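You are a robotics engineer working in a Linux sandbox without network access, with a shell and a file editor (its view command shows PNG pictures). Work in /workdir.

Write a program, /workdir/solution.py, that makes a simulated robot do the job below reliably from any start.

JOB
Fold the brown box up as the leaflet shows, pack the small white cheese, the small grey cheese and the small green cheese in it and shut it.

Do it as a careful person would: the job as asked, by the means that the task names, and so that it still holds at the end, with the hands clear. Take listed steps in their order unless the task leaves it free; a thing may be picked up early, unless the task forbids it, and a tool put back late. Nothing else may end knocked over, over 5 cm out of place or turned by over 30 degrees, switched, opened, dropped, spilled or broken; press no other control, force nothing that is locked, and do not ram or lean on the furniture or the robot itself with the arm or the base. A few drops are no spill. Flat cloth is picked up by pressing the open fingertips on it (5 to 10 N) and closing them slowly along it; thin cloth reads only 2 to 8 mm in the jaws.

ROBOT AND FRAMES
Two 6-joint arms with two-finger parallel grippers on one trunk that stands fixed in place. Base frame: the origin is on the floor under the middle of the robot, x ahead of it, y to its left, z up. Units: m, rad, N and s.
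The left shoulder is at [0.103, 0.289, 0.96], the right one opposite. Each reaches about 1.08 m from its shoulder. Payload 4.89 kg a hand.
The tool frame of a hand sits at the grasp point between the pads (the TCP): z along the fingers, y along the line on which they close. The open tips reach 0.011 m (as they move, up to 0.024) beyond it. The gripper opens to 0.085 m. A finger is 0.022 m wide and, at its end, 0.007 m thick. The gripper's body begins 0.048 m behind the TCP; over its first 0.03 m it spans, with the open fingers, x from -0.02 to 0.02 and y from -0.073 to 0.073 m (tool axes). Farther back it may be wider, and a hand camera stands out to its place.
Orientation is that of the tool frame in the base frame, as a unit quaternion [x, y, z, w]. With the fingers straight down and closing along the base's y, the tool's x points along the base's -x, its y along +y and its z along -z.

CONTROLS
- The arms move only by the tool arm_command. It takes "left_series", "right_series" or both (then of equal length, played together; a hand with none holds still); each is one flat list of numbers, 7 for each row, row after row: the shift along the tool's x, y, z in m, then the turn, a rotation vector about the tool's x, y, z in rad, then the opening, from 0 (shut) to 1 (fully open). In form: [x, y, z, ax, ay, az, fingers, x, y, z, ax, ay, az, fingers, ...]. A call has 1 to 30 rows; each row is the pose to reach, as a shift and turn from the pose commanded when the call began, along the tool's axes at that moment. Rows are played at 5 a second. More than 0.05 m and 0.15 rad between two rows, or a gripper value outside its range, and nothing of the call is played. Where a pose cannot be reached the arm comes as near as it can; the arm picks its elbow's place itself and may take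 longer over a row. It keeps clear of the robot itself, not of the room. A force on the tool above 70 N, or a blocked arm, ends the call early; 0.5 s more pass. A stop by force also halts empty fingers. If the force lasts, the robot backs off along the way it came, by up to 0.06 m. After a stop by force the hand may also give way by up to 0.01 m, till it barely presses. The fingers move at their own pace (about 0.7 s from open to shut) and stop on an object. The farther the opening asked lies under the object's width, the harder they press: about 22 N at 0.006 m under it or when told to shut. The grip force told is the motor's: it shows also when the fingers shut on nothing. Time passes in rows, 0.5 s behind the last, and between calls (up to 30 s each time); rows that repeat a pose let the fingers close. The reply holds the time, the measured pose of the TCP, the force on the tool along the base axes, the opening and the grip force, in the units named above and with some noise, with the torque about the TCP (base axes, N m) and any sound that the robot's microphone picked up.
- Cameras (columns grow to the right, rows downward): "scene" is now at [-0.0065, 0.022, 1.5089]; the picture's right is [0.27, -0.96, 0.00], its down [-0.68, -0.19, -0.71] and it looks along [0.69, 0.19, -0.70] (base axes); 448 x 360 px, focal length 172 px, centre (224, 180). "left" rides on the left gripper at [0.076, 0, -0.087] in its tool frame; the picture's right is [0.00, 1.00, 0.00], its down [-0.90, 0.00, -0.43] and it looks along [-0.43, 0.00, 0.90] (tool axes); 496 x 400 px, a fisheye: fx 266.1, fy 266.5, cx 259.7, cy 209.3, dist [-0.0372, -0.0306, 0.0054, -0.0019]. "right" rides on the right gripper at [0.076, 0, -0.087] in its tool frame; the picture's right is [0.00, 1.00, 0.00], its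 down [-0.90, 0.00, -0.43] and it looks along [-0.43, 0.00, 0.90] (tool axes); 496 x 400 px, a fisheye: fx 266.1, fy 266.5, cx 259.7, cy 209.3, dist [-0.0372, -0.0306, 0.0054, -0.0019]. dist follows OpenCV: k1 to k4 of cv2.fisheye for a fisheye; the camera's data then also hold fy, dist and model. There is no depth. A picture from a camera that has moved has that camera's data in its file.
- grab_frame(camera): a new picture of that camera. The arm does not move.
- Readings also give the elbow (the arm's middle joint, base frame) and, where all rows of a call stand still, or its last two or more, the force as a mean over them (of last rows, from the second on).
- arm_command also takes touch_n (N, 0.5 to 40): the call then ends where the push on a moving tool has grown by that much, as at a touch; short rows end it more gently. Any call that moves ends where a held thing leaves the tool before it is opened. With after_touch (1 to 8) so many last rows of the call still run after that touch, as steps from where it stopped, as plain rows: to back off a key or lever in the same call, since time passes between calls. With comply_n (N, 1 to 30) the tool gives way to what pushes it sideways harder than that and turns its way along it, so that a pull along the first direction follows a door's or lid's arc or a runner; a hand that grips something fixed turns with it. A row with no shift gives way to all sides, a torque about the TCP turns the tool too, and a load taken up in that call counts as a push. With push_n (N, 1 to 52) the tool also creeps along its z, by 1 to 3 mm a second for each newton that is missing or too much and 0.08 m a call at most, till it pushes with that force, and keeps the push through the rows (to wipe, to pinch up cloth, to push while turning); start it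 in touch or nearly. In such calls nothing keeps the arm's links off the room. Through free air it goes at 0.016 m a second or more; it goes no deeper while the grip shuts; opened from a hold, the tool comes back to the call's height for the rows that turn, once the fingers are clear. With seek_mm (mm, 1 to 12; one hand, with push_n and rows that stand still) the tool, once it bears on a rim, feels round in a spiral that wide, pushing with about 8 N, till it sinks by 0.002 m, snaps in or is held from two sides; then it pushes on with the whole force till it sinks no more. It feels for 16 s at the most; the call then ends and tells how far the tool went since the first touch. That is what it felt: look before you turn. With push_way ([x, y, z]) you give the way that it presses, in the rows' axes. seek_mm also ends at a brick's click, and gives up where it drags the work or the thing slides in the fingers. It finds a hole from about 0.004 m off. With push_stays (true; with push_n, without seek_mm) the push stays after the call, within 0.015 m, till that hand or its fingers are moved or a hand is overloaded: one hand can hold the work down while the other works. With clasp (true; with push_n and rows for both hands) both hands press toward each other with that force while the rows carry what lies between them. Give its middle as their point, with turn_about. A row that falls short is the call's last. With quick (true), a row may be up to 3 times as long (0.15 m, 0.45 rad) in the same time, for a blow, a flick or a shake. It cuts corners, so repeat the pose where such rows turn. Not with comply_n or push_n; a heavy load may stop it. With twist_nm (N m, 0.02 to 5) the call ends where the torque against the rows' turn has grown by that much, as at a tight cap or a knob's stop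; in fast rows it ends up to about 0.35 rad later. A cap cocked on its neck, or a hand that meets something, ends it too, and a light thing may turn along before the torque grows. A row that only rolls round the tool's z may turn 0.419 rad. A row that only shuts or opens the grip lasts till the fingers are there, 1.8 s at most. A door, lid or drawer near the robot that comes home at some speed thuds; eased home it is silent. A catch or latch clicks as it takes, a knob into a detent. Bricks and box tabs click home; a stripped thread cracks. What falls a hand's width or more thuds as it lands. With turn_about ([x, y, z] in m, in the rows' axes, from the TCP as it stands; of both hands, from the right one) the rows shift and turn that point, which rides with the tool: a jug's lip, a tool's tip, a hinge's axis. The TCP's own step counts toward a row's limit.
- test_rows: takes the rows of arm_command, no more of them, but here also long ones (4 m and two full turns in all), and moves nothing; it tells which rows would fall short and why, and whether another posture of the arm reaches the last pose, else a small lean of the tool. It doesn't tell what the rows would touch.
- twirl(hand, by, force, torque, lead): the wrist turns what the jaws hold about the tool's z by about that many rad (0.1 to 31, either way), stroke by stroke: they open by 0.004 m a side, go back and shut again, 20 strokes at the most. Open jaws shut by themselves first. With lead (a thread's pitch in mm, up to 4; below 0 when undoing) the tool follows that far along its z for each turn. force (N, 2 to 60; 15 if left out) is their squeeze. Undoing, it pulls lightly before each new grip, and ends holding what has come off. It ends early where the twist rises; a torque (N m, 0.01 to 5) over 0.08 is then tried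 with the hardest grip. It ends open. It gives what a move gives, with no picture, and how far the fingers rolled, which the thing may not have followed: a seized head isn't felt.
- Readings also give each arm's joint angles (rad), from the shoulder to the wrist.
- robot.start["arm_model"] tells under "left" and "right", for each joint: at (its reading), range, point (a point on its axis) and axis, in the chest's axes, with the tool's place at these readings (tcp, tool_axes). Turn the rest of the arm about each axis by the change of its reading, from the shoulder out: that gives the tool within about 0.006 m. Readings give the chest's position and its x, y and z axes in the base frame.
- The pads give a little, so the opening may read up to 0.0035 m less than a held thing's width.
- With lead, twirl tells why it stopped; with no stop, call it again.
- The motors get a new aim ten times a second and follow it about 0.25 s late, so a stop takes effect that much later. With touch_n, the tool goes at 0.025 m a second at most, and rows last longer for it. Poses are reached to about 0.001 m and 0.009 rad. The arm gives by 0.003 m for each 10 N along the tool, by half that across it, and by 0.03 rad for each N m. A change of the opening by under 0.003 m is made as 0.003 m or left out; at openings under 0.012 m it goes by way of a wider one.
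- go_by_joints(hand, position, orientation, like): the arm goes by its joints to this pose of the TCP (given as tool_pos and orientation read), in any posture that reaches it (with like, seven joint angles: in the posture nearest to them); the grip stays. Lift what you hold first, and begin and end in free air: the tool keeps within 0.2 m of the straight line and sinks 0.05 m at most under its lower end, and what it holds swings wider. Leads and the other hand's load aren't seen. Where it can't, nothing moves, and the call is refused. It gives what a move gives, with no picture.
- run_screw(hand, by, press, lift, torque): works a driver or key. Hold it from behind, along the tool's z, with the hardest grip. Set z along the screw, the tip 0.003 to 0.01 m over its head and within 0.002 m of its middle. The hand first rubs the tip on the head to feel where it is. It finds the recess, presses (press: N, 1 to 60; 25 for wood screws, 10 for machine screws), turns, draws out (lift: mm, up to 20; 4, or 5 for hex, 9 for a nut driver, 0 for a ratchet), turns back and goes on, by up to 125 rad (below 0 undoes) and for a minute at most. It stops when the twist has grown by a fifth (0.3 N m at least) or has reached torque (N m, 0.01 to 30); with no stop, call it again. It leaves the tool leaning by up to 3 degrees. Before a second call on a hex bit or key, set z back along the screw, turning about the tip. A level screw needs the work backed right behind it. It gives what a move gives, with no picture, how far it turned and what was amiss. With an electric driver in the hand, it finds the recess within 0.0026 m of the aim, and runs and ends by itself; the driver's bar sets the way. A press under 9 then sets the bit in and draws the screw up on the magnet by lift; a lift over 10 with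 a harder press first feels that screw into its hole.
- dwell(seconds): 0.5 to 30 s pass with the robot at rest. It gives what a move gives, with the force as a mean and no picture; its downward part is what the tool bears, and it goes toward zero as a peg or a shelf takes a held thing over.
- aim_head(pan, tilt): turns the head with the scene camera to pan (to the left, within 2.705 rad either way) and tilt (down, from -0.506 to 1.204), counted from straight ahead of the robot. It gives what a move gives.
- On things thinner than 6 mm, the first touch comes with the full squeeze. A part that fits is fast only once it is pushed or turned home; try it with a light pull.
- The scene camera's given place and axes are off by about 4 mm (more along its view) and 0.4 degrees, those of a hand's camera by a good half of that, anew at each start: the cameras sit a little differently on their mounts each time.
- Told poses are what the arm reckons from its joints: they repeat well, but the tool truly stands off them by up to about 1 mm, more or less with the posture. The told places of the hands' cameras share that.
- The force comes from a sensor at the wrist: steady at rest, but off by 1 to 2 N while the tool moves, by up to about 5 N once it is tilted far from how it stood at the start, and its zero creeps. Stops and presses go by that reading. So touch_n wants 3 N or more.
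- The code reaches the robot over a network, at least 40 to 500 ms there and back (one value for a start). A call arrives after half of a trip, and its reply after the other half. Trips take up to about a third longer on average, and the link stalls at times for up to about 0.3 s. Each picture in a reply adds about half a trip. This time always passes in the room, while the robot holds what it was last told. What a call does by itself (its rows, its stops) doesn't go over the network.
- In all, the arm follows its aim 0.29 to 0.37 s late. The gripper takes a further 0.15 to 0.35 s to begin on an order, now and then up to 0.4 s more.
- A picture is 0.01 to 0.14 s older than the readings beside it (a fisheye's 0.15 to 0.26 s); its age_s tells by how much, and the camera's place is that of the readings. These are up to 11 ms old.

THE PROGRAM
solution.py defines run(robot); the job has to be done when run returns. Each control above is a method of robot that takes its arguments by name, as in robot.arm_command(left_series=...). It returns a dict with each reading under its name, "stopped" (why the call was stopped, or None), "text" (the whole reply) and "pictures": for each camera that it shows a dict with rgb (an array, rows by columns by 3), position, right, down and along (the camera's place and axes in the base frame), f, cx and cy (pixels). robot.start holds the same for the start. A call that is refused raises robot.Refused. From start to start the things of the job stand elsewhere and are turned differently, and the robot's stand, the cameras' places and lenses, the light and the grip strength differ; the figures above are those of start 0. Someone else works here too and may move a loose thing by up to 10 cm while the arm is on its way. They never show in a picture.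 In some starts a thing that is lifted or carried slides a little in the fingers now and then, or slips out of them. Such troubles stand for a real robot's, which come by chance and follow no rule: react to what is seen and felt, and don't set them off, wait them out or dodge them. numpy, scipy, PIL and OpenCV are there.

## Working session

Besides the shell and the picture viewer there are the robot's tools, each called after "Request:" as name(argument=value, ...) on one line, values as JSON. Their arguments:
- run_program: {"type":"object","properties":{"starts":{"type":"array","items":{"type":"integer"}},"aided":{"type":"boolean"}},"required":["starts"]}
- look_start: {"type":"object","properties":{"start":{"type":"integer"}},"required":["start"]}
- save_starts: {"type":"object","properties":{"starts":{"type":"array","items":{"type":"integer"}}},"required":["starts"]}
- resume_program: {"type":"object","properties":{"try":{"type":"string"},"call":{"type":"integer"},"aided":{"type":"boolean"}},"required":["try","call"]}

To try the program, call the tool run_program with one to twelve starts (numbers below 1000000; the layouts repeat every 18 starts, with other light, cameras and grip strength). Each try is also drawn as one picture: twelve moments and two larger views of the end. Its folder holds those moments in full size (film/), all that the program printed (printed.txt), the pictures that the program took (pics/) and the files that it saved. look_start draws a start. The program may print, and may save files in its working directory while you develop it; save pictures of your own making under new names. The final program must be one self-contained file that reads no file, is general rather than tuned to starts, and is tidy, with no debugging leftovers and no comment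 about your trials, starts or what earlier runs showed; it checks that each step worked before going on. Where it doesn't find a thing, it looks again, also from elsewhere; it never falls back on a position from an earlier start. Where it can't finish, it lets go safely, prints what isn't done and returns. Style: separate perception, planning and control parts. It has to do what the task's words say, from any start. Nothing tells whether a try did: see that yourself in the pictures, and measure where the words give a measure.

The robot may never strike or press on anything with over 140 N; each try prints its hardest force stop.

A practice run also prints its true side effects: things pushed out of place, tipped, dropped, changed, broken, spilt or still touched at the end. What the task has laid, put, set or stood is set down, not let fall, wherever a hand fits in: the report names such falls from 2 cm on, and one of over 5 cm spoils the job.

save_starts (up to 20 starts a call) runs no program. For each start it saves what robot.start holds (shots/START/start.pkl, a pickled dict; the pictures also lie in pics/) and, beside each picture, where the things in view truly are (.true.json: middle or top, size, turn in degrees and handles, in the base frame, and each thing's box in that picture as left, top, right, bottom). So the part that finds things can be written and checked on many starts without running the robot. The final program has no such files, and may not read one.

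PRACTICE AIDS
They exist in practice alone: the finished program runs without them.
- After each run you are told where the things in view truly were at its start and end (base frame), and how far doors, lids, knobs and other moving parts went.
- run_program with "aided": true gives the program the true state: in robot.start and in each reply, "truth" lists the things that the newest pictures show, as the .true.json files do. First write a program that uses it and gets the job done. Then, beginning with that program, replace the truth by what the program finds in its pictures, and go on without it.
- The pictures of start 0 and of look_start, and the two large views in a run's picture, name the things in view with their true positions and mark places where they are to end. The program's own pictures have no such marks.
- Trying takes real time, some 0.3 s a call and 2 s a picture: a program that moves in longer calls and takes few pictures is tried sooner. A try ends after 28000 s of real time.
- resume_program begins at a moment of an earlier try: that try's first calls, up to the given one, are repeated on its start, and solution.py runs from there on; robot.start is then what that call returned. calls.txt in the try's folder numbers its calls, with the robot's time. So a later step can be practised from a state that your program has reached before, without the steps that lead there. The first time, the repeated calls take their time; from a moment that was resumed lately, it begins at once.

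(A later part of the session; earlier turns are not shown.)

Request:
run_program(starts=[18,19,20,24,25,26,28,30,31,33,34,35], aided=true)

```text
start 18: the program ran to its end; ended at 549 s after 311 calls; force stops 0; side effects: none; picture: runs/040_start18/film.png
truly, at the start (base frame, m): brown box middle [0.849, 0.042, 0.741], turned 164.0 degrees; small white cheese middle [0.683, 0.216, 0.749], turned -79.0 degrees; brown box inside top [0.848, 0.04, 0.743], turned 164.0 degrees; small grey cheese middle [0.802, 0.312, 0.749], turned 140.0 degrees; small green cheese middle [0.935, 0.286, 0.749], turned -61.0 degrees; brown box right lid wing middle [0.693, -0.132, 0.741], turned to 0.0 degrees (shut 90.0, open 0.0); brown box right back ear middle [0.713, -0.029, 0.741], turned to 0.0 degrees (shut 90.0, open 0.0); brown box lid middle [0.791, -0.157, 0.741], turned to 0.0 degrees (shut 90.0, open 0.0); brown box lid flap middle [0.764, -0.25, 0.741], turned to 0.0 degrees (shut 90.0, open 0.0); brown box right front ear middle [0.772, 0.176, 0.741], turned to -0.0 degrees (shut 90.0, open 0.0); brown box right side middle [0.742, 0.073, 0.741], turned to 0.0 degrees (shut 90.0, open 0.0); brown box back wall middle [0.819, -0.06, 0.741], turned to -0.0 degrees (shut 90.0, open 0.0)
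truly, at the end (base frame, m): brown box middle [0.737, -0.09, 0.741], turned 180.0 degrees; brown box inside top [0.737, -0.092, 0.743], turned 180.0 degrees; brown box wall top middle [0.738, -0.011, 0.791], turned to 89.5 degrees (shut 90.0, open 0.0); brown box front wall middle [0.738, -0.008, 0.766], turned to 89.4 degrees (shut 90.0, open 0.0); brown box lid flap middle [0.738, -0.02, 0.768], turned to 86.1 degrees (shut 90.0, open 0.0); brown box inner wall middle [0.738, -0.015, 0.766], turned to 89.9 degrees (shut 90.0, open 0.0); brown box right front ear middle [0.681, -0.011, 0.766], turned to 89.6 degrees (shut 90.0, open 0.0); brown box lid middle [0.737, -0.097, 0.789], turned to 93.3 degrees (shut 90.0, open 0.0); brown box back wall middle [0.737, -0.173, 0.766], turned to 87.4 degrees (shut 90.0, open 0.0); brown box right lid wing middle [0.655, -0.093, 0.77], turned to 88.1 degrees (shut 90.0, open 0.0); brown box right side middle [0.651, -0.089, 0.766], turned to 89.4 degrees (shut 90.0, open 0.0); brown box left lid wing middle [0.82, -0.095, 0.771], turned to 87.8 degrees (shut 90.0, open 0.0); brown box left side middle [0.824, -0.091, 0.766], turned to 89.4 degrees (shut 90.0, open 0.0)
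truly, parts that move: brown box right lid wing turns from 90 (shut) to 0 (open) degrees: 0 at the start, 0 to 153.6 on the way, 88.1 at the end; brown box right back ear turns from 90 (shut) to 0 (open) degrees: 0 at the start, -12.6 to 161.4 on the way, 89.4 at the end; brown box lid turns from 90 (shut) to 0 (open) degrees: 0 at the start, -0.5 to 93.3 on the way, 93.3 at the end; brown box lid flap turns from 90 (shut) to 0 (open) degrees: 0 at the start, 0 to 98.5 on the way, 86.1 at the end; brown box right front ear turns from 90 (shut) to 0 (open) degrees: -0 at the start, -12.7 to 146.6 on the way, 89.6 at the end; brown box right side turns from 90 (shut) to 0 (open) degrees: 0 at the start, 0 to 140.6 on the way, 89.4 at the end; brown box back wall turns from 90 (shut) to 0 (open) degrees: -0 at the start, -1.5 to 90.6 on the way, 87.4 at the end; brown box front wall turns from 90 (shut) to 0 (open) degrees: -0 at the start, -0.1 to 90.6 on the way, 89.4 at the end
shift_cheese: the jaws missed the white cheese
pack_cheese: the cheese slipped out of the jaws
done Rs=89 Rfe=90 Lfe=90 Rbe=89 fw=89 wt=90 iw=90 bw=87 lid=93 flap=86 Rw=88

start 19: the program ran to its end; ended at 468 s after 243 calls; force stops 0; side effects: none; picture: runs/040_start19/film.png
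truly, at the start (base frame, m): brown box middle [0.817, -0.061, 0.741], turned -175.0 degrees; small white cheese middle [0.675, 0.325, 0.749], turned 68.0 degrees; brown box inside top [0.818, -0.063, 0.743], turned -175.0 degrees; small grey cheese middle [0.921, 0.363, 0.749], turned 90.0 degrees; small green cheese middle [0.927, 0.251, 0.749], turned 88.0 degrees; brown box right side middle [0.707, -0.071, 0.741], turned to 0.0 degrees (shut 90.0, open 0.0); brown box right back ear middle [0.716, -0.176, 0.741], turned to 0.0 degrees (shut 90.0, open 0.0); brown box right front ear middle [0.697, 0.036, 0.741], turned to -0.0 degrees (shut 90.0, open 0.0); brown box right lid wing middle [0.735, -0.279, 0.741], turned to 0.0 degrees (shut 90.0, open 0.0); brown box back wall middle [0.827, -0.167, 0.741], turned to -0.0 degrees (shut 90.0, open 0.0); brown box front wall middle [0.808, 0.045, 0.741], turned to -0.0 degrees (shut 90.0, open 0.0); brown box wall top middle [0.806, 0.073, 0.741], turned to -0.0 degrees (shut 90.0, open 0.0); brown box inner wall middle [0.803, 0.1, 0.741], turned to 0.0 degrees (shut 90.0, open 0.0); brown box lid middle [0.835, -0.268, 0.741], turned to 0.0 degrees (shut 90.0, open 0.0); brown box left side middle [0.928, -0.051, 0.741], turned to 0.0 degrees (shut 90.0, open 0.0)
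truly, at the end (base frame, m): brown box middle [0.738, -0.094, 0.741], turned 178.0 degrees; small white cheese middle [0.718, 0.376, 0.749], turned 71.0 degrees; brown box inside top [0.738, -0.096, 0.743], turned 178.0 degrees; small grey cheese middle [0.921, 0.363, 0.749], turned 90.0 degrees; small green cheese middle [0.927, 0.251, 0.749], turned 88.0 degrees; brown box lid flap middle [0.73, -0.316, 0.903], turned to 46.6 degrees (shut 90.0, open 0.0); brown box wall top middle [0.741, -0.016, 0.791], turned to 89.0 degrees (shut 90.0, open 0.0); brown box front wall middle [0.742, -0.013, 0.766], turned to 89.4 degrees (shut 90.0, open 0.0); brown box lid middle [0.732, -0.268, 0.826], turned to 15.3 degrees (shut 90.0, open 0.0); brown box left lid wing middle [0.815, -0.259, 0.841], turned to 86.1 degrees (shut 90.0, open 0.0); brown box right side middle [0.652, -0.091, 0.766], turned to 89.4 degrees (shut 90.0, open 0.0); brown box right lid wing middle [0.65, -0.252, 0.841], turned to 90.1 degrees (shut 90.0, open 0.0); brown box left side middle [0.825, -0.098, 0.766], turned to 89.4 degrees (shut 90.0, open 0.0); brown box right back ear middle [0.676, -0.169, 0.766], turned to 92.6 degrees (shut 90.0, open 0.0); brown box left back ear middle [0.795, -0.173, 0.766], turned to 94.2 degrees (shut 90.0, open 0.0); brown box back wall middle [0.734, -0.197, 0.755], turned to 33.2 degrees (shut 90.0, open 0.0)
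truly, parts that move: brown box right side turns from 90 (shut) to 0 (open) degrees: 0 at the start, 0 to 139.9 on the way, 89.4 at the end; brown box right back ear turns from 90 (shut) to 0 (open) degrees: 0 at the start, -11 to 160.5 on the way, 92.6 at the end; brown box right front ear turns from 90 (shut) to 0 (open) degrees: -0 at the start, -11.1 to 146.7 on the way, 89.6 at the end; brown box right lid wing turns from 90 (shut) to 0 (open) degrees: 0 at the start, 0 to 155.6 on the way, 90.1 at the end; brown box back wall turns from 90 (shut) to 0 (open) degrees: -0 at the start, -1.3 to 88.2 on the way, 33.2 at the end; brown box front wall turns from 90 (shut) to 0 (open) degrees: -0 at the start, -0.2 to 90.6 on the way, 89.4 at the end; brown box wall top turns from 90 (shut) to 0 (open) degrees: -0 at the start, -0 to 92.8 on the way, 89 at the end; brown box inner wall turns from 90 (shut) to 0 (open) degrees: 0 at the start, 0 to 128.5 on the way, 90.2 at the end
pack_cheese: the jaws missed the white cheese
pack_cheese: the white cheese is not where it was seen
pack_cheese: the white cheese has moved
pack_cheese: the jaws missed the white cheese
pack_cheese: the white cheese has moved
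pack_cheese: the white cheese has moved
pack_cheese: the white cheese has moved
pack_cheese: the white cheese has moved
pack: the white cheese is not in the box
FAILED at 8 pack the cheeses

start 20: the program ran to its end; ended at 534 s after 278 calls; force stops 0; side effects: none; picture: runs/040_start20/film.png
truly, at the start (base frame, m): brown box middle [0.837, -0.155, 0.741], turned -162.0 degrees; small white cheese middle [0.724, 0.049, 0.749], turned 84.0 degrees; brown box inside top [0.837, -0.157, 0.743], turned -162.0 degrees; small grey cheese middle [0.865, 0.132, 0.749], turned -65.0 degrees; small green cheese middle [0.829, 0.232, 0.749], turned -26.0 degrees; brown box right back ear middle [0.765, -0.291, 0.741], turned to 0.0 degrees (shut 90.0, open 0.0); brown box right side middle [0.731, -0.19, 0.741], turned to 0.0 degrees (shut 90.0, open 0.0); brown box right lid wing middle [0.808, -0.387, 0.741], turned to 0.0 degrees (shut 90.0, open 0.0); brown box right front ear middle [0.698, -0.088, 0.741], turned to -0.0 degrees (shut 90.0, open 0.0); brown box back wall middle [0.87, -0.256, 0.741], turned to -0.0 degrees (shut 90.0, open 0.0); brown box lid middle [0.902, -0.352, 0.741], turned to 0.0 degrees (shut 90.0, open 0.0); brown box front wall middle [0.803, -0.054, 0.741], turned to -0.0 degrees (shut 90.0, open 0.0); brown box wall top middle [0.795, -0.028, 0.741], turned to -0.0 degrees (shut 90.0, open 0.0); brown box inner wall middle [0.786, -0.002, 0.741], turned to 0.0 degrees (shut 90.0, open 0.0); brown box left back ear middle [0.976, -0.221, 0.741], turned to 0.0 degrees (shut 90.0, open 0.0); brown box left side middle [0.942, -0.12, 0.741], turned to 0.0 degrees (shut 90.0, open 0.0)
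truly, at the end (base frame, m): brown box middle [0.739, -0.095, 0.741], turned 179.0 degrees; brown box inside top [0.739, -0.097, 0.743], turned 179.0 degrees; brown box wall top middle [0.74, -0.017, 0.791], turned to 88.5 degrees (shut 90.0, open 0.0); brown box front wall middle [0.74, -0.013, 0.766], turned to 89.4 degrees (shut 90.0, open 0.0); brown box lid flap middle [0.74, -0.025, 0.768], turned to 86.0 degrees (shut 90.0, open 0.0); brown box inner wall middle [0.74, -0.02, 0.767], turned to 90.8 degrees (shut 90.0, open 0.0); brown box right front ear middle [0.683, -0.016, 0.766], turned to 89.6 degrees (shut 90.0, open 0.0); brown box lid middle [0.739, -0.102, 0.789], turned to 93.5 degrees (shut 90.0, open 0.0); brown box back wall middle [0.738, -0.178, 0.766], turned to 87.5 degrees (shut 90.0, open 0.0); brown box right lid wing middle [0.657, -0.098, 0.77], turned to 88.7 degrees (shut 90.0, open 0.0); brown box right side middle [0.652, -0.094, 0.766], turned to 89.4 degrees (shut 90.0, open 0.0); brown box left side middle [0.826, -0.097, 0.766], turned to 89.4 degrees (shut 90.0, open 0.0); box leaflet middle [1.122, -0.176, 0.873], turned -85.0 degrees
truly, parts that move: brown box right back ear turns from 90 (shut) to 0 (open) degrees: 0 at the start, -10.5 to 163.1 on the way, 89.4 at the end; brown box right side turns from 90 (shut) to 0 (open) degrees: 0 at the start, 0 to 139.6 on the way, 89.4 at the end; brown box right lid wing turns from 90 (shut) to 0 (open) degrees: 0 at the start, 0 to 154.5 on the way, 88.7 at the end; brown box right front ear turns from 90 (shut) to 0 (open) degrees: -0 at the start, -10.5 to 148.8 on the way, 89.6 at the end; brown box back wall turns from 90 (shut) to 0 (open) degrees: -0 at the start, -1.2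 to 90.6 on the way, 87.5 at the end; brown box lid turns from 90 (shut) to 0 (open) degrees: 0 at the start, -0.4 to 93.5 on the way, 93.5 at the end; brown box front wall turns from 90 (shut) to 0 (open) degrees: -0 at the start, -0.2 to 91.1 on the way, 89.4 at the end; brown box wall top turns from 90 (shut) to 0 (open) degrees: -0 at the start, -0 to 92.5 on the way, 88.5 at the end
done Rs=89 Rfe=90 Lfe=90 Rbe=89 fw=89 wt=88 iw=91 bw=88 lid=94 flap=86 Rw=89

start 24: the program ran to its end; ended at 547 s after 293 calls; force stops 0; side effects: none; picture: runs/040_start24/film.png
truly, at the start (base frame, m): brown box middle [0.756, -0.168, 0.741], turned -177.0 degrees; small white cheese middle [0.747, 0.215, 0.749], turned -67.0 degrees; brown box inside top [0.757, -0.169, 0.743], turned -177.0 degrees; small grey cheese middle [0.832, 0.158, 0.749], turned 162.0 degrees; small green cheese middle [1.048, 0.081, 0.749], turned 65.0 degrees; brown box right back ear middle [0.651, -0.279, 0.741], turned to 0.0 degrees (shut 90.0, open 0.0); brown box right side middle [0.645, -0.174, 0.741], turned to 0.0 degrees (shut 90.0, open 0.0); brown box back wall middle [0.762, -0.274, 0.741], turned to -0.0 degrees (shut 90.0, open 0.0); brown box right lid wing middle [0.667, -0.383, 0.741], turned to 0.0 degrees (shut 90.0, open 0.0); brown box lid middle [0.767, -0.375, 0.741], turned to 0.0 degrees (shut 90.0, open 0.0); brown box right front ear middle [0.64, -0.066, 0.741], turned to -0.0 degrees (shut 90.0, open 0.0); brown box front wall middle [0.751, -0.062, 0.741], turned to -0.0 degrees (shut 90.0, open 0.0); brown box left back ear middle [0.873, -0.267, 0.741], turned to 0.0 degrees (shut 90.0, open 0.0); brown box left side middle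 [0.867, -0.162, 0.741], turned to 0.0 degrees (shut 90.0, open 0.0); brown box lid flap middle [0.773, -0.471, 0.741], turned to 0.0 degrees (shut 90.0, open 0.0); brown box wall top middle [0.749, -0.034, 0.741], turned to -0.0 degrees (shut 90.0, open 0.0)
truly, at the end (base frame, m): brown box middle [0.737, -0.107, 0.741], turned -179.0 degrees; brown box wall top middle [0.736, -0.029, 0.791], turned to 88.5 degrees (shut 90.0, open 0.0); brown box lid flap middle [0.736, -0.037, 0.771], turned to 87.1 degrees (shut 90.0, open 0.0); brown box front wall middle [0.736, -0.026, 0.766], turned to 89.4 degrees (shut 90.0, open 0.0); brown box inner wall middle [0.736, -0.033, 0.767], turned to 90.7 degrees (shut 90.0, open 0.0); brown box right front ear middle [0.679, -0.03, 0.766], turned to 89.6 degrees (shut 90.0, open 0.0); brown box lid middle [0.737, -0.115, 0.791], turned to 92.5 degrees (shut 90.0, open 0.0); brown box back wall middle [0.738, -0.19, 0.766], turned to 87.4 degrees (shut 90.0, open 0.0); brown box right lid wing middle [0.654, -0.112, 0.772], turned to 87.7 degrees (shut 90.0, open 0.0); brown box right side middle [0.65, -0.108, 0.766], turned to 89.3 degrees (shut 90.0, open 0.0); brown box left side middle [0.824, -0.106, 0.766], turned to 89.3 degrees (shut 90.0, open 0.0); box leaflet middle [1.033, -0.207, 0.873], turned -93.0 degrees
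truly, parts that move: brown box right back ear turns from 90 (shut) to 0 (open) degrees: 0 at the start, -7.1 to 162 on the way, 89.4 at the end; brown box right side turns from 90 (shut) to 0 (open) degrees: 0 at the start, 0 to 138 on the way, 89.3 at the end; brown box back wall turns from 90 (shut) to 0 (open) degrees: -0 at the start, -1.5 to 90.6 on the way, 87.4 at the end; brown box right lid wing turns from 90 (shut) to 0 (open) degrees: 0 at the start, 0 to 150.7 on the way, 87.7 at the end; brown box lid turns from 90 (shut) to 0 (open) degrees: 0 at the start, -0.3 to 92.5 on the way, 92.5 at the end; brown box right front ear turns from 90 (shut) to 0 (open) degrees: -0 at the start, -7.1 to 145.4 on the way, 89.6 at the end; brown box front wall turns from 90 (shut) to 0 (open) degrees: -0 at the start, -0.2 to 91.1 on the way, 89.4 at the end; brown box left back ear turns from 90 (shut) to 0 (open) degrees: 0 at the start, -6.2 to 163.4 on the way, 89.4 at the end
done Rs=89 Rfe=90 Lfe=90 Rbe=89 fw=89 wt=88 iw=91 bw=87 lid=92 flap=87 Rw=88

start 25: the program ran to its end; ended at 585 s after 303 calls; force stops 0; side effects: none; picture: runs/040_start25/film.png
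truly, at the start (base frame, m): brown box middle [0.837, -0.118, 0.741], turned 162.0 degrees; small white cheese middle [0.701, 0.189, 0.749], turned 138.0 degrees; brown box inside top [0.836, -0.12, 0.743], turned 162.0 degrees; small grey cheese middle [0.86, 0.137, 0.749], turned 77.0 degrees; small green cheese middle [0.828, 0.267, 0.749], turned -87.0 degrees; brown box right lid wing middle [0.676, -0.287, 0.741], turned to 0.0 degrees (shut 90.0, open 0.0); brown box right back ear middle [0.699, -0.185, 0.741], turned to 0.0 degrees (shut 90.0, open 0.0); brown box lid middle [0.773, -0.315, 0.741], turned to 0.0 degrees (shut 90.0, open 0.0); brown box back wall middle [0.804, -0.219, 0.741], turned to -0.0 degrees (shut 90.0, open 0.0); brown box right side middle [0.731, -0.084, 0.741], turned to 0.0 degrees (shut 90.0, open 0.0); brown box lid flap middle [0.744, -0.407, 0.741], turned to 0.0 degrees (shut 90.0, open 0.0); brown box left lid wing middle [0.868, -0.349, 0.741], turned to 0.0 degrees (shut 90.0, open 0.0); brown box left back ear middle [0.91, -0.253, 0.741], turned to 0.0 degrees (shut 90.0, open 0.0); brown box right front ear middle [0.764, 0.018, 0.741], turned to -0.0 degrees (shut 90.0, open 0.0); brown box left side middle [0.943, -0.152, 0.741], turned to 0.0 degrees (shut 90.0, open 0.0); brown box front wall middle [0.869, -0.017, 0.741], turned to -0.0 degrees (shut 90.0, open 0.0)
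truly, at the end (base frame, m): brown box middle [0.739, -0.05, 0.741], turned -177.0 degrees; brown box wall top middle [0.735, 0.028, 0.791], turned to 88.1 degrees (shut 90.0, open 0.0); brown box lid flap middle [0.735, 0.02, 0.769], turned to 86.6 degrees (shut 90.0, open 0.0); brown box front wall middle [0.735, 0.031, 0.766], turned to 89.4 degrees (shut 90.0, open 0.0); brown box inner wall middle [0.735, 0.024, 0.767], turned to 91.1 degrees (shut 90.0, open 0.0); brown box right front ear middle [0.677, 0.025, 0.766], turned to 89.6 degrees (shut 90.0, open 0.0); brown box lid middle [0.739, -0.057, 0.79], turned to 93.0 degrees (shut 90.0, open 0.0); brown box back wall middle [0.743, -0.133, 0.766], turned to 87.4 degrees (shut 90.0, open 0.0); brown box right back ear middle [0.683, -0.132, 0.766], turned to 89.4 degrees (shut 90.0, open 0.0); brown box right lid wing middle [0.656, -0.058, 0.771], turned to 88.4 degrees (shut 90.0, open 0.0); brown box right side middle [0.652, -0.054, 0.766], turned to 89.3 degrees (shut 90.0, open 0.0); brown box left lid wing middle [0.822, -0.05, 0.771], turned to 87.8 degrees (shut 90.0, open 0.0); brown box left side middle [0.825, -0.046, 0.766], turned to 89.3 degrees (shut 90.0, open 0.0); box leaflet middle [1.143, -0.267, 0.873], turned -83.0 degrees
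truly, parts that move: brown box right lid wing turns from 90 (shut) to 0 (open) degrees: 0 at the start, 0 to 153.6 on the way, 88.4 at the end; brown box right back ear turns from 90 (shut) to 0 (open) degrees: 0 at the start, -11 to 161.9 on the way, 89.4 at the end; brown box lid turns from 90 (shut) to 0 (open) degrees: 0 at the start, -0.3 to 93 on the way, 93 at the end; brown box back wall turns from 90 (shut) to 0 (open) degrees: -0 at the start, -1.2 to 90.6 on the way, 87.4 at the end; brown box right side turns from 90 (shut) to 0 (open) degrees: 0 at the start, 0 to 139.8 on the way, 89.3 at the end; brown box lid flap turns from 90 (shut) to 0 (open) degrees: 0 at the start, 0 to 98.4 on the way, 86.6 at the end; brown box left lid wing turns from 90 (shut) to 0 (open) degrees: 0 at the start, 0 to 150.5 on the way, 87.8 at the end; brown box left back ear turns from 90 (shut) to 0 (open) degrees: 0 at the start, -5.8 to 163 on the way, 89.4 at the end
shift_cheese: the jaws missed the grey cheese
roll_front: a pose is out of reach
the left hand could not back off: a pose is out of reach
done Rs=89 Rfe=90 Lfe=90 Rbe=89 fw=89 wt=88 iw=91 bw=87 lid=93 flap=87 Rw=88

start 26: the program ran to its end; ended at 457 s after 248 calls; force stops 0; side effects: none; picture: runs/040_start26/film.png
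truly, at the start (base frame, m): brown box middle [0.849, -0.238, 0.741], turned 13.0 degrees; small white cheese middle [0.877, 0.202, 0.749], turned -86.0 degrees; brown box inside top [0.849, -0.236, 0.743], turned 13.0 degrees; small grey cheese middle [0.998, 0.025, 0.749], turned 175.0 degrees; small green cheese middle [0.991, 0.115, 0.749], turned -33.0 degrees; brown box left back ear middle [0.717, -0.161, 0.741], turned to 0.0 degrees (shut 90.0, open 0.0); brown box left side middle [0.741, -0.263, 0.741], turned to 0.0 degrees (shut 90.0, open 0.0); brown box left lid wing middle [0.702, -0.056, 0.741], turned to 0.0 degrees (shut 90.0, open 0.0); brown box lid flap middle [0.779, 0.058, 0.741], turned to 0.0 degrees (shut 90.0, open 0.0); brown box left front ear middle [0.766, -0.368, 0.741], turned to -0.0 degrees (shut 90.0, open 0.0); brown box lid middle [0.801, -0.036, 0.741], turned to 0.0 degrees (shut 90.0, open 0.0); brown box back wall middle [0.825, -0.134, 0.741], turned to -0.0 degrees (shut 90.0, open 0.0)
truly, at the end (base frame, m): brown box middle [0.769, 0.059, 0.742], turned 5.0 degrees; small white cheese middle [0.945, -0.49, 0.749], turned -134.0 degrees; brown box inside top [0.768, 0.061, 0.743], turned 5.0 degrees; small grey cheese middle [0.854, -0.221, 0.749], turned 158.0 degrees; small green cheese middle [0.755, -0.221, 0.749], turned -58.0 degrees; brown box left front ear middle [0.712, -0.028, 0.773], turned to 83.5 degrees (shut 90.0, open 0.0); brown box right front ear middle [0.839, -0.018, 0.771], turned to 80.0 degrees (shut 90.0, open 0.0); brown box inner wall middle [0.783, -0.1, 0.751], turned to 25.1 degrees (shut 90.0, open 0.0); brown box lid middle [0.749, 0.266, 0.741], turned to 0.0 degrees (shut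 90.0, open 0.0); brown box wall top middle [0.781, -0.074, 0.742], turned to -1.4 degrees (shut 90.0, open 0.0); brown box front wall middle [0.778, -0.047, 0.742], turned to 0.3 degrees (shut 90.0, open 0.0); brown box left back ear middle [0.666, 0.156, 0.765], turned to -0.3 degrees (shut 90.0, open 0.0); brown box left lid wing middle [0.648, 0.259, 0.742], turned to 0.0 degrees (shut 90.0, open 0.0); brown box back wall middle [0.759, 0.165, 0.742], turned to -0.0 degrees (shut 90.0, open 0.0); brown box left side middle [0.676, 0.051, 0.765], turned to 75.3 degrees (shut 90.0, open 0.0); brown box right back ear middle [0.849, 0.173, 0.766], turned to -0.6 degrees (shut 90.0, open 0.0)
truly, parts that move: brown box left back ear turns from 90 (shut) to 0 (open) degrees: 0 at the start, -14.4 to 0.2 on the way, -0.3 at the end; brown box left side turns from 90 (shut) to 0 (open) degrees: 0 at the start, 0 to 141.5 on the way, 75.3 at the end; brown box left lid wing turns from 90 (shut) to 0 (open) degrees: 0 at the start, 0 to 0 on the way, 0 at the end; brown box lid flap turns from 90 (shut) to 0 (open) degrees: 0 at the start, 0 to 0 on the way, 0 at the end; brown box left front ear turns from 90 (shut) to 0 (open) degrees: -0 at the start, -14.4 to 146.7 on the way, 83.5 at the end; brown box lid turns from 90 (shut) to 0 (open) degrees: 0 at the start, -0.4 to 0.2 on the way, 0 at the end; brown box back wall turns from 90 (shut) to 0 (open) degrees: -0 at the start, -1.2 to 0.4 on the way, -0 at the end; brown box front wall turns from 90 (shut) to 0 (open) degrees: -0 at the start, -0.1 to 3.2 on the way, 0.3 at the end
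shift_cheese: the jaws missed the white cheese
roll_front: a pose is out of reach
the left hand could not back off: a pose is out of reach
lock_front: the front wall does not lock
FAILED at 4 roll and lock the front wall

start 28: the program ran to its end; ended at 609 s after 267 calls; force stops 0; side effects: none; picture: runs/040_start28/film.png
truly, at the start (base frame, m): brown box middle [0.737, -0.012, 0.741], turned -151.0 degrees; small white cheese middle [0.908, 0.174, 0.749], turned 20.0 degrees; brown box inside top [0.738, -0.013, 0.743], turned -151.0 degrees; small grey cheese middle [0.743, 0.311, 0.749], turned -140.0 degrees; small green cheese middle [0.8, 0.211, 0.749], turned -61.0 degrees; brown box right side middle [0.639, -0.065, 0.741], turned to 0.0 degrees (shut 90.0, open 0.0); brown box right back ear middle [0.69, -0.158, 0.741], turned to 0.0 degrees (shut 90.0, open 0.0); brown box right front ear middle [0.588, 0.03, 0.741], turned to -0.0 degrees (shut 90.0, open 0.0); brown box right lid wing middle [0.749, -0.245, 0.741], turned to 0.0 degrees (shut 90.0, open 0.0); brown box inner wall middle [0.66, 0.13, 0.741], turned to 0.0 degrees (shut 90.0, open 0.0); brown box back wall middle [0.788, -0.105, 0.741], turned to -0.0 degrees (shut 90.0, open 0.0); brown box front wall middle [0.686, 0.082, 0.741], turned to -0.0 degrees (shut 90.0, open 0.0); brown box wall top middle [0.673, 0.106, 0.741], turned to -0.0 degrees (shut 90.0, open 0.0); brown box left front ear middle [0.783, 0.136, 0.741], turned to -0.0 degrees (shut 90.0, open 0.0); brown box lid middle [0.836, -0.194, 0.741], turned to 0.0 degrees (shut 90.0, open 0.0)
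truly, at the end (base frame, m): brown box middle [0.736, -0.095, 0.741], turned 179.0 degrees; brown box wall top middle [0.738, -0.016, 0.791], turned to 88.9 degrees (shut 90.0, open 0.0); brown box lid flap middle [0.738, -0.025, 0.77], turned to 86.9 degrees (shut 90.0, open 0.0); brown box front wall middle [0.738, -0.013, 0.766], turned to 89.4 degrees (shut 90.0, open 0.0); brown box inner wall middle [0.738, -0.02, 0.767], turned to 90.3 degrees (shut 90.0, open 0.0); brown box right front ear middle [0.68, -0.015, 0.766], turned to 89.6 degrees (shut 90.0, open 0.0); brown box lid middle [0.736, -0.102, 0.79], turned to 92.7 degrees (shut 90.0, open 0.0); brown box back wall middle [0.734, -0.178, 0.766], turned to 87.4 degrees (shut 90.0, open 0.0); brown box right lid wing middle [0.654, -0.097, 0.771], turned to 88.8 degrees (shut 90.0, open 0.0); brown box right side middle [0.649, -0.093, 0.766], turned to 89.3 degrees (shut 90.0, open 0.0); brown box left side middle [0.823, -0.097, 0.766], turned to 89.3 degrees (shut 90.0, open 0.0); box leaflet middle [1.061, -0.102, 0.873], turned -83.0 degrees
truly, parts that move: brown box right side turns from 90 (shut) to 0 (open) degrees: 0 at the start, 0 to 137.8 on the way, 89.3 at the end; brown box right back ear turns from 90 (shut) to 0 (open) degrees: 0 at the start, -6.6 to 162.7 on the way, 89.4 at the end; brown box right front ear turns from 90 (shut) to 0 (open) degrees: -0 at the start, -6.6 to 149.2 on the way, 89.6 at the end; brown box right lid wing turns from 90 (shut) to 0 (open) degrees: 0 at the start, 0 to 153.5 on the way, 88.8 at the end; brown box inner wall turns from 90 (shut) to 0 (open) degrees: 0 at the start, 0 to 127.5 on the way, 90.3 at the end; brown box back wall turns from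 90 (shut) to 0 (open) degrees: -0 at the start, -1.3 to 90.6 on the way, 87.4 at the end; brown box front wall turns from 90 (shut) to 0 (open) degrees: -0 at the start, -0.2 to 90.7 on the way, 89.4 at the end; brown box wall top turns from 90 (shut) to 0 (open) degrees: -0 at the start, -0 to 92.2 on the way, 88.9 at the end
shift_cheese: the jaws missed the green cheese
done Rs=89 Rfe=90 Lfe=90 Rbe=89 fw=89 wt=89 iw=90 bw=87 lid=93 flap=87 Rw=89

start 30: the program ran to its end; ended at 606 s after 279 calls; force stops 0; side effects: none; picture: runs/040_start30/film.png
truly, at the start (base frame, m): brown box middle [0.759, -0.224, 0.741], turned -153.0 degrees; small white cheese middle [0.862, 0.153, 0.749], turned -6.0 degrees; brown box inside top [0.76, -0.225, 0.743], turned -153.0 degrees; small grey cheese middle [0.715, 0.098, 0.749], turned 90.0 degrees; small green cheese middle [0.944, 0.041, 0.749], turned -74.0 degrees; brown box right side middle [0.66, -0.275, 0.741], turned to 0.0 degrees (shut 90.0, open 0.0); brown box right front ear middle [0.611, -0.179, 0.741], turned to -0.0 degrees (shut 90.0, open 0.0); brown box right back ear middle [0.709, -0.368, 0.741], turned to 0.0 degrees (shut 90.0, open 0.0); brown box front wall middle [0.71, -0.129, 0.741], turned to -0.0 degrees (shut 90.0, open 0.0); brown box wall top middle [0.697, -0.104, 0.741], turned to -0.0 degrees (shut 90.0, open 0.0); brown box inner wall middle [0.685, -0.08, 0.741], turned to 0.0 degrees (shut 90.0, open 0.0); brown box back wall middle [0.808, -0.318, 0.741], turned to -0.0 degrees (shut 90.0, open 0.0); brown box right lid wing middle [0.766, -0.457, 0.741], turned to 0.0 degrees (shut 90.0, open 0.0); brown box left side middle [0.858, -0.172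, 0.741], turned to 0.0 degrees (shut 90.0, open 0.0); brown box left front ear middle [0.808, -0.077, 0.741], turned to -0.0 degrees (shut 90.0, open 0.0); brown box lid middle [0.854, -0.408, 0.741], turned to 0.0 degrees (shut 90.0, open 0.0)
truly, at the end (base frame, m): brown box middle [0.739, -0.095, 0.741], turned 179.0 degrees; brown box inside top [0.739, -0.097, 0.743], turned 179.0 degrees; brown box wall top middle [0.74, -0.017, 0.791], turned to 88.5 degrees (shut 90.0, open 0.0); brown box lid flap middle [0.74, -0.025, 0.769], turned to 86.6 degrees (shut 90.0, open 0.0); brown box front wall middle [0.74, -0.013, 0.766], turned to 89.4 degrees (shut 90.0, open 0.0); brown box inner wall middle [0.74, -0.02, 0.767], turned to 90.6 degrees (shut 90.0, open 0.0); brown box lid middle [0.739, -0.102, 0.79], turned to 93.1 degrees (shut 90.0, open 0.0); brown box back wall middle [0.738, -0.178, 0.766], turned to 87.4 degrees (shut 90.0, open 0.0); brown box right lid wing middle [0.656, -0.098, 0.771], turned to 87.8 degrees (shut 90.0, open 0.0); brown box right side middle [0.652, -0.094, 0.766], turned to 89.3 degrees (shut 90.0, open 0.0); brown box left side middle [0.826, -0.096, 0.766], turned to 89.3 degrees (shut 90.0, open 0.0); box leaflet middle [1.106, -0.335, 0.873], turned -89.0 degrees
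truly, parts that move: brown box right side turns from 90 (shut) to 0 (open) degrees: 0 at the start, 0 to 137.5 on the way, 89.3 at the end; brown box right front ear turns from 90 (shut) to 0 (open) degrees: -0 at the start, -6.1 to 145.8 on the way, 89.6 at the end; brown box right back ear turns from 90 (shut) to 0 (open) degrees: 0 at the start, -6.1 to 161.5 on the way, 89.4 at the end; brown box front wall turns from 90 (shut) to 0 (open) degrees: -0 at the start, -0.2 to 90.6 on the way, 89.4 at the end; brown box wall top turns from 90 (shut) to 0 (open) degrees: -0 at the start, -0 to 92.4 on the way, 88.5 at the end; brown box inner wall turns from 90 (shut) to 0 (open) degrees: 0 at the start, 0 to 128.2 on the way, 90.6 at the end; brown box back wall turns from 90 (shut) to 0 (open) degrees: -0 at the start, -1.5 to 90.6 on the way, 87.4 at the end; brown box right lid wing turns from 90 (shut) to 0 (open) degrees: 0 at the start, 0 to 150.9 on the way, 87.8 at the end
done Rs=89 Rfe=90 Lfe=90 Rbe=89 fw=89 wt=88 iw=91 bw=87 lid=93 flap=87 Rw=88

start 31: the program ran to its end; ended at 591 s after 291 calls; force stops 0; side effects: none; picture: runs/040_start31/film.png
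truly, at the start (base frame, m): brown box middle [0.748, -0.277, 0.741], turned 180.0 degrees; small white cheese middle [0.677, -0.023, 0.749], turned -141.0 degrees; brown box inside top [0.748, -0.278, 0.743], turned 180.0 degrees; small grey cheese middle [0.886, -0.037, 0.749], turned 20.0 degrees; small green cheese middle [0.887, 0.104, 0.749], turned 121.0 degrees; brown box right back ear middle [0.637, -0.382, 0.741], turned to 0.0 degrees (shut 90.0, open 0.0); brown box right side middle [0.636, -0.277, 0.741], turned to 0.0 degrees (shut 90.0, open 0.0); brown box right lid wing middle [0.646, -0.487, 0.741], turned to 0.0 degrees (shut 90.0, open 0.0); brown box back wall middle [0.748, -0.383, 0.741], turned to -0.0 degrees (shut 90.0, open 0.0); brown box right front ear middle [0.637, -0.169, 0.741], turned to -0.0 degrees (shut 90.0, open 0.0); brown box lid middle [0.747, -0.484, 0.741], turned to 0.0 degrees (shut 90.0, open 0.0); brown box inner wall middle [0.748, -0.115, 0.741], turned to 0.0 degrees (shut 90.0, open 0.0); brown box front wall middle [0.748, -0.17, 0.741], turned to -0.0 degrees (shut 90.0, open 0.0); brown box lid flap middle [0.747, -0.58, 0.741], turned to 0.0 degrees (shut 90.0, open 0.0); brown box wall top middle [0.748, -0.143, 0.741], turned to -0.0 degrees (shut 90.0, open 0.0)
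truly, at the end (base frame, m): brown box middle [0.737, -0.097, 0.741], turned 179.0 degrees; brown box inside top [0.737, -0.099, 0.743], turned 179.0 degrees; brown box wall top middle [0.738, -0.019, 0.791], turned to 88.1 degrees (shut 90.0, open 0.0); brown box front wall middle [0.738, -0.015, 0.766], turned to 89.4 degrees (shut 90.0, open 0.0); brown box lid flap middle [0.738, -0.027, 0.768], turned to 86.2 degrees (shut 90.0, open 0.0); brown box inner wall middle [0.738, -0.023, 0.767], turned to 91.1 degrees (shut 90.0, open 0.0); brown box right front ear middle [0.681, -0.018, 0.766], turned to 89.6 degrees (shut 90.0, open 0.0); brown box lid middle [0.737, -0.104, 0.789], turned to 93.5 degrees (shut 90.0, open 0.0); brown box back wall middle [0.736, -0.18, 0.766], turned to 87.4 degrees (shut 90.0, open 0.0); brown box right lid wing middle [0.654, -0.101, 0.77], turned to 87.8 degrees (shut 90.0, open 0.0); brown box right side middle [0.65, -0.096, 0.766], turned to 89.4 degrees (shut 90.0, open 0.0); brown box left side middle [0.824, -0.098, 0.766], turned to 89.4 degrees (shut 90.0, open 0.0); box leaflet middle [1.054, -0.275, 0.873], turned -88.0 degrees
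truly, parts that move: brown box right back ear turns from 90 (shut) to 0 (open) degrees: 0 at the start, -6.7 to 165.8 on the way, 89.4 at the end; brown box right side turns from 90 (shut) to 0 (open) degrees: 0 at the start, 0 to 137.8 on the way, 89.4 at the end; brown box right lid wing turns from 90 (shut) to 0 (open) degrees: 0 at the start, 0 to 151.6 on the way, 87.8 at the end; brown box back wall turns from 90 (shut) to 0 (open) degrees: -0 at the start, -1.2 to 90.6 on the way, 87.4 at the end; brown box right front ear turns from 90 (shut) to 0 (open) degrees: -0 at the start, -6.7 to 149.9 on the way, 89.6 at the end; brown box lid turns from 90 (shut) to 0 (open) degrees: 0 at the start, -0.4 to 93.5 on the way, 93.5 at the end; brown box inner wall turns from 90 (shut) to 0 (open) degrees: 0 at the start, 0 to 128.4 on the way, 91.1 at the end; brown box front wall turns from 90 (shut) to 0 (open) degrees: -0 at the start, -0.2 to 90.6 on the way, 89.4 at the end
done Rs=89 Rfe=90 Lfe=90 Rbe=89 fw=89 wt=88 iw=91 bw=87 lid=94 flap=86 Rw=88

start 33: the program ran to its end; ended at 571 s after 319 calls; force stops 0; side effects: none; picture: runs/040_start33/film.png
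truly, at the start (base frame, m): brown box middle [0.804, -0.12, 0.741], turned -177.0 degrees; small white cheese middle [0.674, 0.124, 0.749], turned 28.0 degrees; brown box inside top [0.804, -0.122, 0.743], turned -177.0 degrees; small grey cheese middle [0.87, 0.156, 0.749], turned -146.0 degrees; small green cheese middle [0.993, 0.048, 0.749], turned 13.0 degrees; brown box right lid wing middle [0.714, -0.336, 0.741], turned to 0.0 degrees (shut 90.0, open 0.0); brown box lid middle [0.814, -0.327, 0.741], turned to 0.0 degrees (shut 90.0, open 0.0); brown box right back ear middle [0.698, -0.232, 0.741], turned to 0.0 degrees (shut 90.0, open 0.0); brown box lid flap middle [0.819, -0.424, 0.741], turned to 0.0 degrees (shut 90.0, open 0.0); brown box back wall middle [0.809, -0.227, 0.741], turned to -0.0 degrees (shut 90.0, open 0.0); brown box left lid wing middle [0.915, -0.325, 0.741], turned to 0.0 degrees (shut 90.0, open 0.0); brown box right side middle [0.693, -0.126, 0.741], turned to 0.0 degrees (shut 90.0, open 0.0); brown box left back ear middle [0.92, -0.22, 0.741], turned to 0.0 degrees (shut 90.0, open 0.0); box leaflet middle [1.038, -0.352, 0.873], turned -96.0 degrees; brown box right front ear middle [0.688, -0.019, 0.741], turned to -0.0 degrees (shut 90.0, open 0.0); brown box left side middle [0.915, -0.115, 0.741], turned to 0.0 degrees (shut 90.0, open 0.0)
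truly, at the end (base frame, m): brown box middle [0.735, -0.097, 0.741], turned 180.0 degrees; brown box wall top middle [0.736, -0.018, 0.791], turned to 89.2 degrees (shut 90.0, open 0.0); brown box lid flap middle [0.736, -0.027, 0.77], turned to 86.9 degrees (shut 90.0, open 0.0); brown box front wall middle [0.736, -0.015, 0.766], turned to 89.4 degrees (shut 90.0, open 0.0); brown box inner wall middle [0.736, -0.022, 0.766], turned to 90.0 degrees (shut 90.0, open 0.0); brown box right front ear middle [0.678, -0.018, 0.766], turned to 89.6 degrees (shut 90.0, open 0.0); brown box lid middle [0.735, -0.104, 0.79], turned to 92.7 degrees (shut 90.0, open 0.0); brown box back wall middle [0.735, -0.18, 0.766], turned to 87.4 degrees (shut 90.0, open 0.0); brown box right lid wing middle [0.653, -0.101, 0.772], turned to 87.8 degrees (shut 90.0, open 0.0); brown box right side middle [0.649, -0.096, 0.766], turned to 89.4 degrees (shut 90.0, open 0.0); brown box left side middle [0.822, -0.097, 0.766], turned to 89.4 degrees (shut 90.0, open 0.0); box leaflet middle [1.038, -0.352, 0.873], turned -96.0 degrees
truly, parts that move: brown box right lid wing turns from 90 (shut) to 0 (open) degrees: 0 at the start, 0 to 148.6 on the way, 87.8 at the end; brown box lid turns from 90 (shut) to 0 (open) degrees: 0 at the start, -0.5 to 92.7 on the way, 92.7 at the end; brown box right back ear turns from 90 (shut) to 0 (open) degrees: 0 at the start, -7.8 to 160.9 on the way, 89.4 at the end; brown box lid flap turns from 90 (shut) to 0 (open) degrees: 0 at the start, 0 to 99.8 on the way, 86.9 at the end; brown box back wall turns from 90 (shut) to 0 (open) degrees: -0 at the start, -1.5 to 90.6 on the way, 87.4 at the end; brown box left lid wing turns from 90 (shut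) to 0 (open) degrees: 0 at the start, 0 to 152.4 on the way, 87.9 at the end; brown box right side turns from 90 (shut) to 0 (open) degrees: 0 at the start, 0 to 138.3 on the way, 89.4 at the end; brown box left back ear turns from 90 (shut) to 0 (open) degrees: 0 at the start, -6.9 to 164.4 on the way, 89.4 at the end
shift_cheese: the jaws missed the white cheese
done Rs=89 Rfe=90 Lfe=90 Rbe=89 fw=89 wt=89 iw=90 bw=87 lid=93 flap=87 Rw=88

start 34: the program ran to its end; ended at 534 s after 279 calls; force stops 0; side effects: none; picture: runs/040_start34/film.png
truly, at the start (base frame, m): brown box middle [0.827, -0.189, 0.741], turned -175.0 degrees; small white cheese middle [0.76, 0.154, 0.749], turned 67.0 degrees; brown box inside top [0.827, -0.191, 0.743], turned -175.0 degrees; small grey cheese middle [0.872, 0.131, 0.749], turned -105.0 degrees; small green cheese middle [0.991, 0.129, 0.749], turned -90.0 degrees; brown box right side middle [0.716, -0.199, 0.741], turned to 0.0 degrees (shut 90.0, open 0.0); brown box right back ear middle [0.726, -0.304, 0.741], turned to 0.0 degrees (shut 90.0, open 0.0); brown box right front ear middle [0.707, -0.092, 0.741], turned to -0.0 degrees (shut 90.0, open 0.0); brown box right lid wing middle [0.745, -0.408, 0.741], turned to 0.0 degrees (shut 90.0, open 0.0); brown box inner wall middle [0.813, -0.028, 0.741], turned to 0.0 degrees (shut 90.0, open 0.0); brown box back wall middle [0.836, -0.295, 0.741], turned to -0.0 degrees (shut 90.0, open 0.0); brown box wall top middle [0.816, -0.056, 0.741], turned to -0.0 degrees (shut 90.0, open 0.0); brown box front wall middle [0.818, -0.083, 0.741], turned to -0.0 degrees (shut 90.0, open 0.0); brown box lid middle [0.845, -0.396, 0.741],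 turned to 0.0 degrees (shut 90.0, open 0.0)
truly, at the end (base frame, m): brown box middle [0.733, -0.093, 0.741], turned -180.0 degrees; brown box inside top [0.733, -0.095, 0.743], turned -180.0 degrees; brown box wall top middle [0.733, -0.015, 0.791], turned to 87.7 degrees (shut 90.0, open 0.0); brown box lid flap middle [0.733, -0.023, 0.77], turned to 86.8 degrees (shut 90.0, open 0.0); brown box front wall middle [0.733, -0.012, 0.766], turned to 89.4 degrees (shut 90.0, open 0.0); brown box inner wall middle [0.733, -0.019, 0.767], turned to 91.5 degrees (shut 90.0, open 0.0); brown box right front ear middle [0.675, -0.015, 0.766], turned to 89.6 degrees (shut 90.0, open 0.0); brown box lid middle [0.733, -0.101, 0.79], turned to 92.7 degrees (shut 90.0, open 0.0); brown box back wall middle [0.733, -0.176, 0.766], turned to 87.4 degrees (shut 90.0, open 0.0); brown box right back ear middle [0.674, -0.172, 0.766], turned to 89.4 degrees (shut 90.0, open 0.0); brown box right lid wing middle [0.65, -0.097, 0.771], turned to 88.0 degrees (shut 90.0, open 0.0); brown box right side middle [0.646, -0.093, 0.766], turned to 89.3 degrees (shut 90.0, open 0.0); brown box left side middle [0.82, -0.093, 0.766], turned to 89.3 degrees (shut 90.0, open 0.0); box leaflet middle [1.123, -0.293, 0.873], turned -99.0 degrees
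truly, parts that move: brown box right side turns from 90 (shut) to 0 (open) degrees: 0 at the start, 0 to 137.9 on the way, 89.3 at the end; brown box right back ear turns from 90 (shut) to 0 (open) degrees: 0 at the start, -6.8 to 160.7 on the way, 89.4 at the end; brown box right front ear turns from 90 (shut) to 0 (open) degrees: -0 at the start, -6.9 to 146.8 on the way, 89.6 at the end; brown box right lid wing turns from 90 (shut) to 0 (open) degrees: 0 at the start, 0 to 152.4 on the way, 88 at the end; brown box inner wall turns from 90 (shut) to 0 (open) degrees: 0 at the start, 0 to 128.6 on the way, 91.5 at the end; brown box back wall turns from 90 (shut) to 0 (open) degrees: -0 at the start, -1.2 to 90.6 on the way, 87.4 at the end; brown box wall top turns from 90 (shut) to 0 (open) degrees: -0 at the start, -0 to 92.1 on the way, 87.7 at the end; brown box front wall turns from 90 (shut) to 0 (open) degrees: -0 at the start, -0.2 to 90.6 on the way, 89.4 at the end
done Rs=89 Rfe=90 Lfe=90 Rbe=89 fw=89 wt=88 iw=92 bw=87 lid=93 flap=87 Rw=88

start 35: the program ran to its end; ended at 567 s after 296 calls; force stops 0; side effects: none; picture: runs/040_start35/film.png
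truly, at the start (base frame, m): brown box middle [0.743, -0.251, 0.741], turned -158.0 degrees; small white cheese middle [0.713, 0.155, 0.749], turned -177.0 degrees; brown box inside top [0.743, -0.252, 0.743], turned -158.0 degrees; small grey cheese middle [0.759, 0.043, 0.749], turned 146.0 degrees; small green cheese middle [0.614, 0.053, 0.749], turned 106.0 degrees; brown box right side middle [0.64, -0.292, 0.741], turned to 0.0 degrees (shut 90.0, open 0.0); brown box right front ear middle [0.599, -0.193, 0.741], turned to -0.0 degrees (shut 90.0, open 0.0); brown box right back ear middle [0.68, -0.39, 0.741], turned to 0.0 degrees (shut 90.0, open 0.0); brown box front wall middle [0.703, -0.152, 0.741], turned to -0.0 degrees (shut 90.0, open 0.0); brown box inner wall middle [0.682, -0.101, 0.741], turned to 0.0 degrees (shut 90.0, open 0.0); brown box wall top middle [0.692, -0.126, 0.741], turned to -0.0 degrees (shut 90.0, open 0.0); brown box back wall middle [0.783, -0.349, 0.741], turned to -0.0 degrees (shut 90.0, open 0.0); brown box right lid wing middle [0.729, -0.483, 0.741], turned to 0.0 degrees (shut 90.0, open 0.0); brown box left side middle [0.846, -0.209, 0.741], turned to 0.0 degrees (shut 90.0, open 0.0); brown box left front ear middle [0.805, -0.109, 0.741], turned to -0.0 degrees (shut 90.0, open 0.0); brown box lid middle [0.821, -0.442, 0.741], turned to 0.0 degrees (shut 90.0, open 0.0)
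truly, at the end (base frame, m): brown box middle [0.734, -0.101, 0.741], turned 180.0 degrees; brown box wall top middle [0.734, -0.022, 0.791], turned to 87.9 degrees (shut 90.0, open 0.0); brown box lid flap middle [0.734, -0.03, 0.771], turned to 87.2 degrees (shut 90.0, open 0.0); brown box front wall middle [0.734, -0.019, 0.766], turned to 89.4 degrees (shut 90.0, open 0.0); brown box inner wall middle [0.734, -0.026, 0.767], turned to 91.3 degrees (shut 90.0, open 0.0); brown box lid middle [0.733, -0.108, 0.791], turned to 92.3 degrees (shut 90.0, open 0.0); brown box back wall middle [0.733, -0.183, 0.766], turned to 87.4 degrees (shut 90.0, open 0.0); brown box right back ear middle [0.674, -0.179, 0.766], turned to 89.4 degrees (shut 90.0, open 0.0); brown box right lid wing middle [0.651, -0.104, 0.772], turned to 87.8 degrees (shut 90.0, open 0.0); brown box right side middle [0.647, -0.1, 0.766], turned to 89.2 degrees (shut 90.0, open 0.0); brown box left side middle [0.82, -0.101, 0.766], turned to 89.2 degrees (shut 90.0, open 0.0); box leaflet middle [1.135, -0.271, 0.873], turned -88.0 degrees
truly, parts that move: brown box right side turns from 90 (shut) to 0 (open) degrees: 0 at the start, 0 to 138.4 on the way, 89.2 at the end; brown box right front ear turns from 90 (shut) to 0 (open) degrees: -0 at the start, -7.9 to 146.8 on the way, 89.6 at the end; brown box right back ear turns from 90 (shut) to 0 (open) degrees: 0 at the start, -7.8 to 165.4 on the way, 89.4 at the end; brown box front wall turns from 90 (shut) to 0 (open) degrees: -0 at the start, -0.2 to 91.3 on the way, 89.4 at the end; brown box inner wall turns from 90 (shut) to 0 (open) degrees: 0 at the start, 0 to 128.4 on the way, 91.3 at the end; brown box wall top turns from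 90 (shut) to 0 (open) degrees: -0 at the start, -0 to 91.9 on the way, 87.9 at the end; brown box back wall turns from 90 (shut) to 0 (open) degrees: -0 at the start, -1.3 to 90.6 on the way, 87.4 at the end; brown box right lid wing turns from 90 (shut) to 0 (open) degrees: 0 at the start, 0 to 151.8 on the way, 87.8 at the end
roll_front: the inner wall does not roll over
done Rs=89 Rfe=90 Lfe=90 Rbe=89 fw=89 wt=88 iw=91 bw=87 lid=92 flap=87 Rw=88
```

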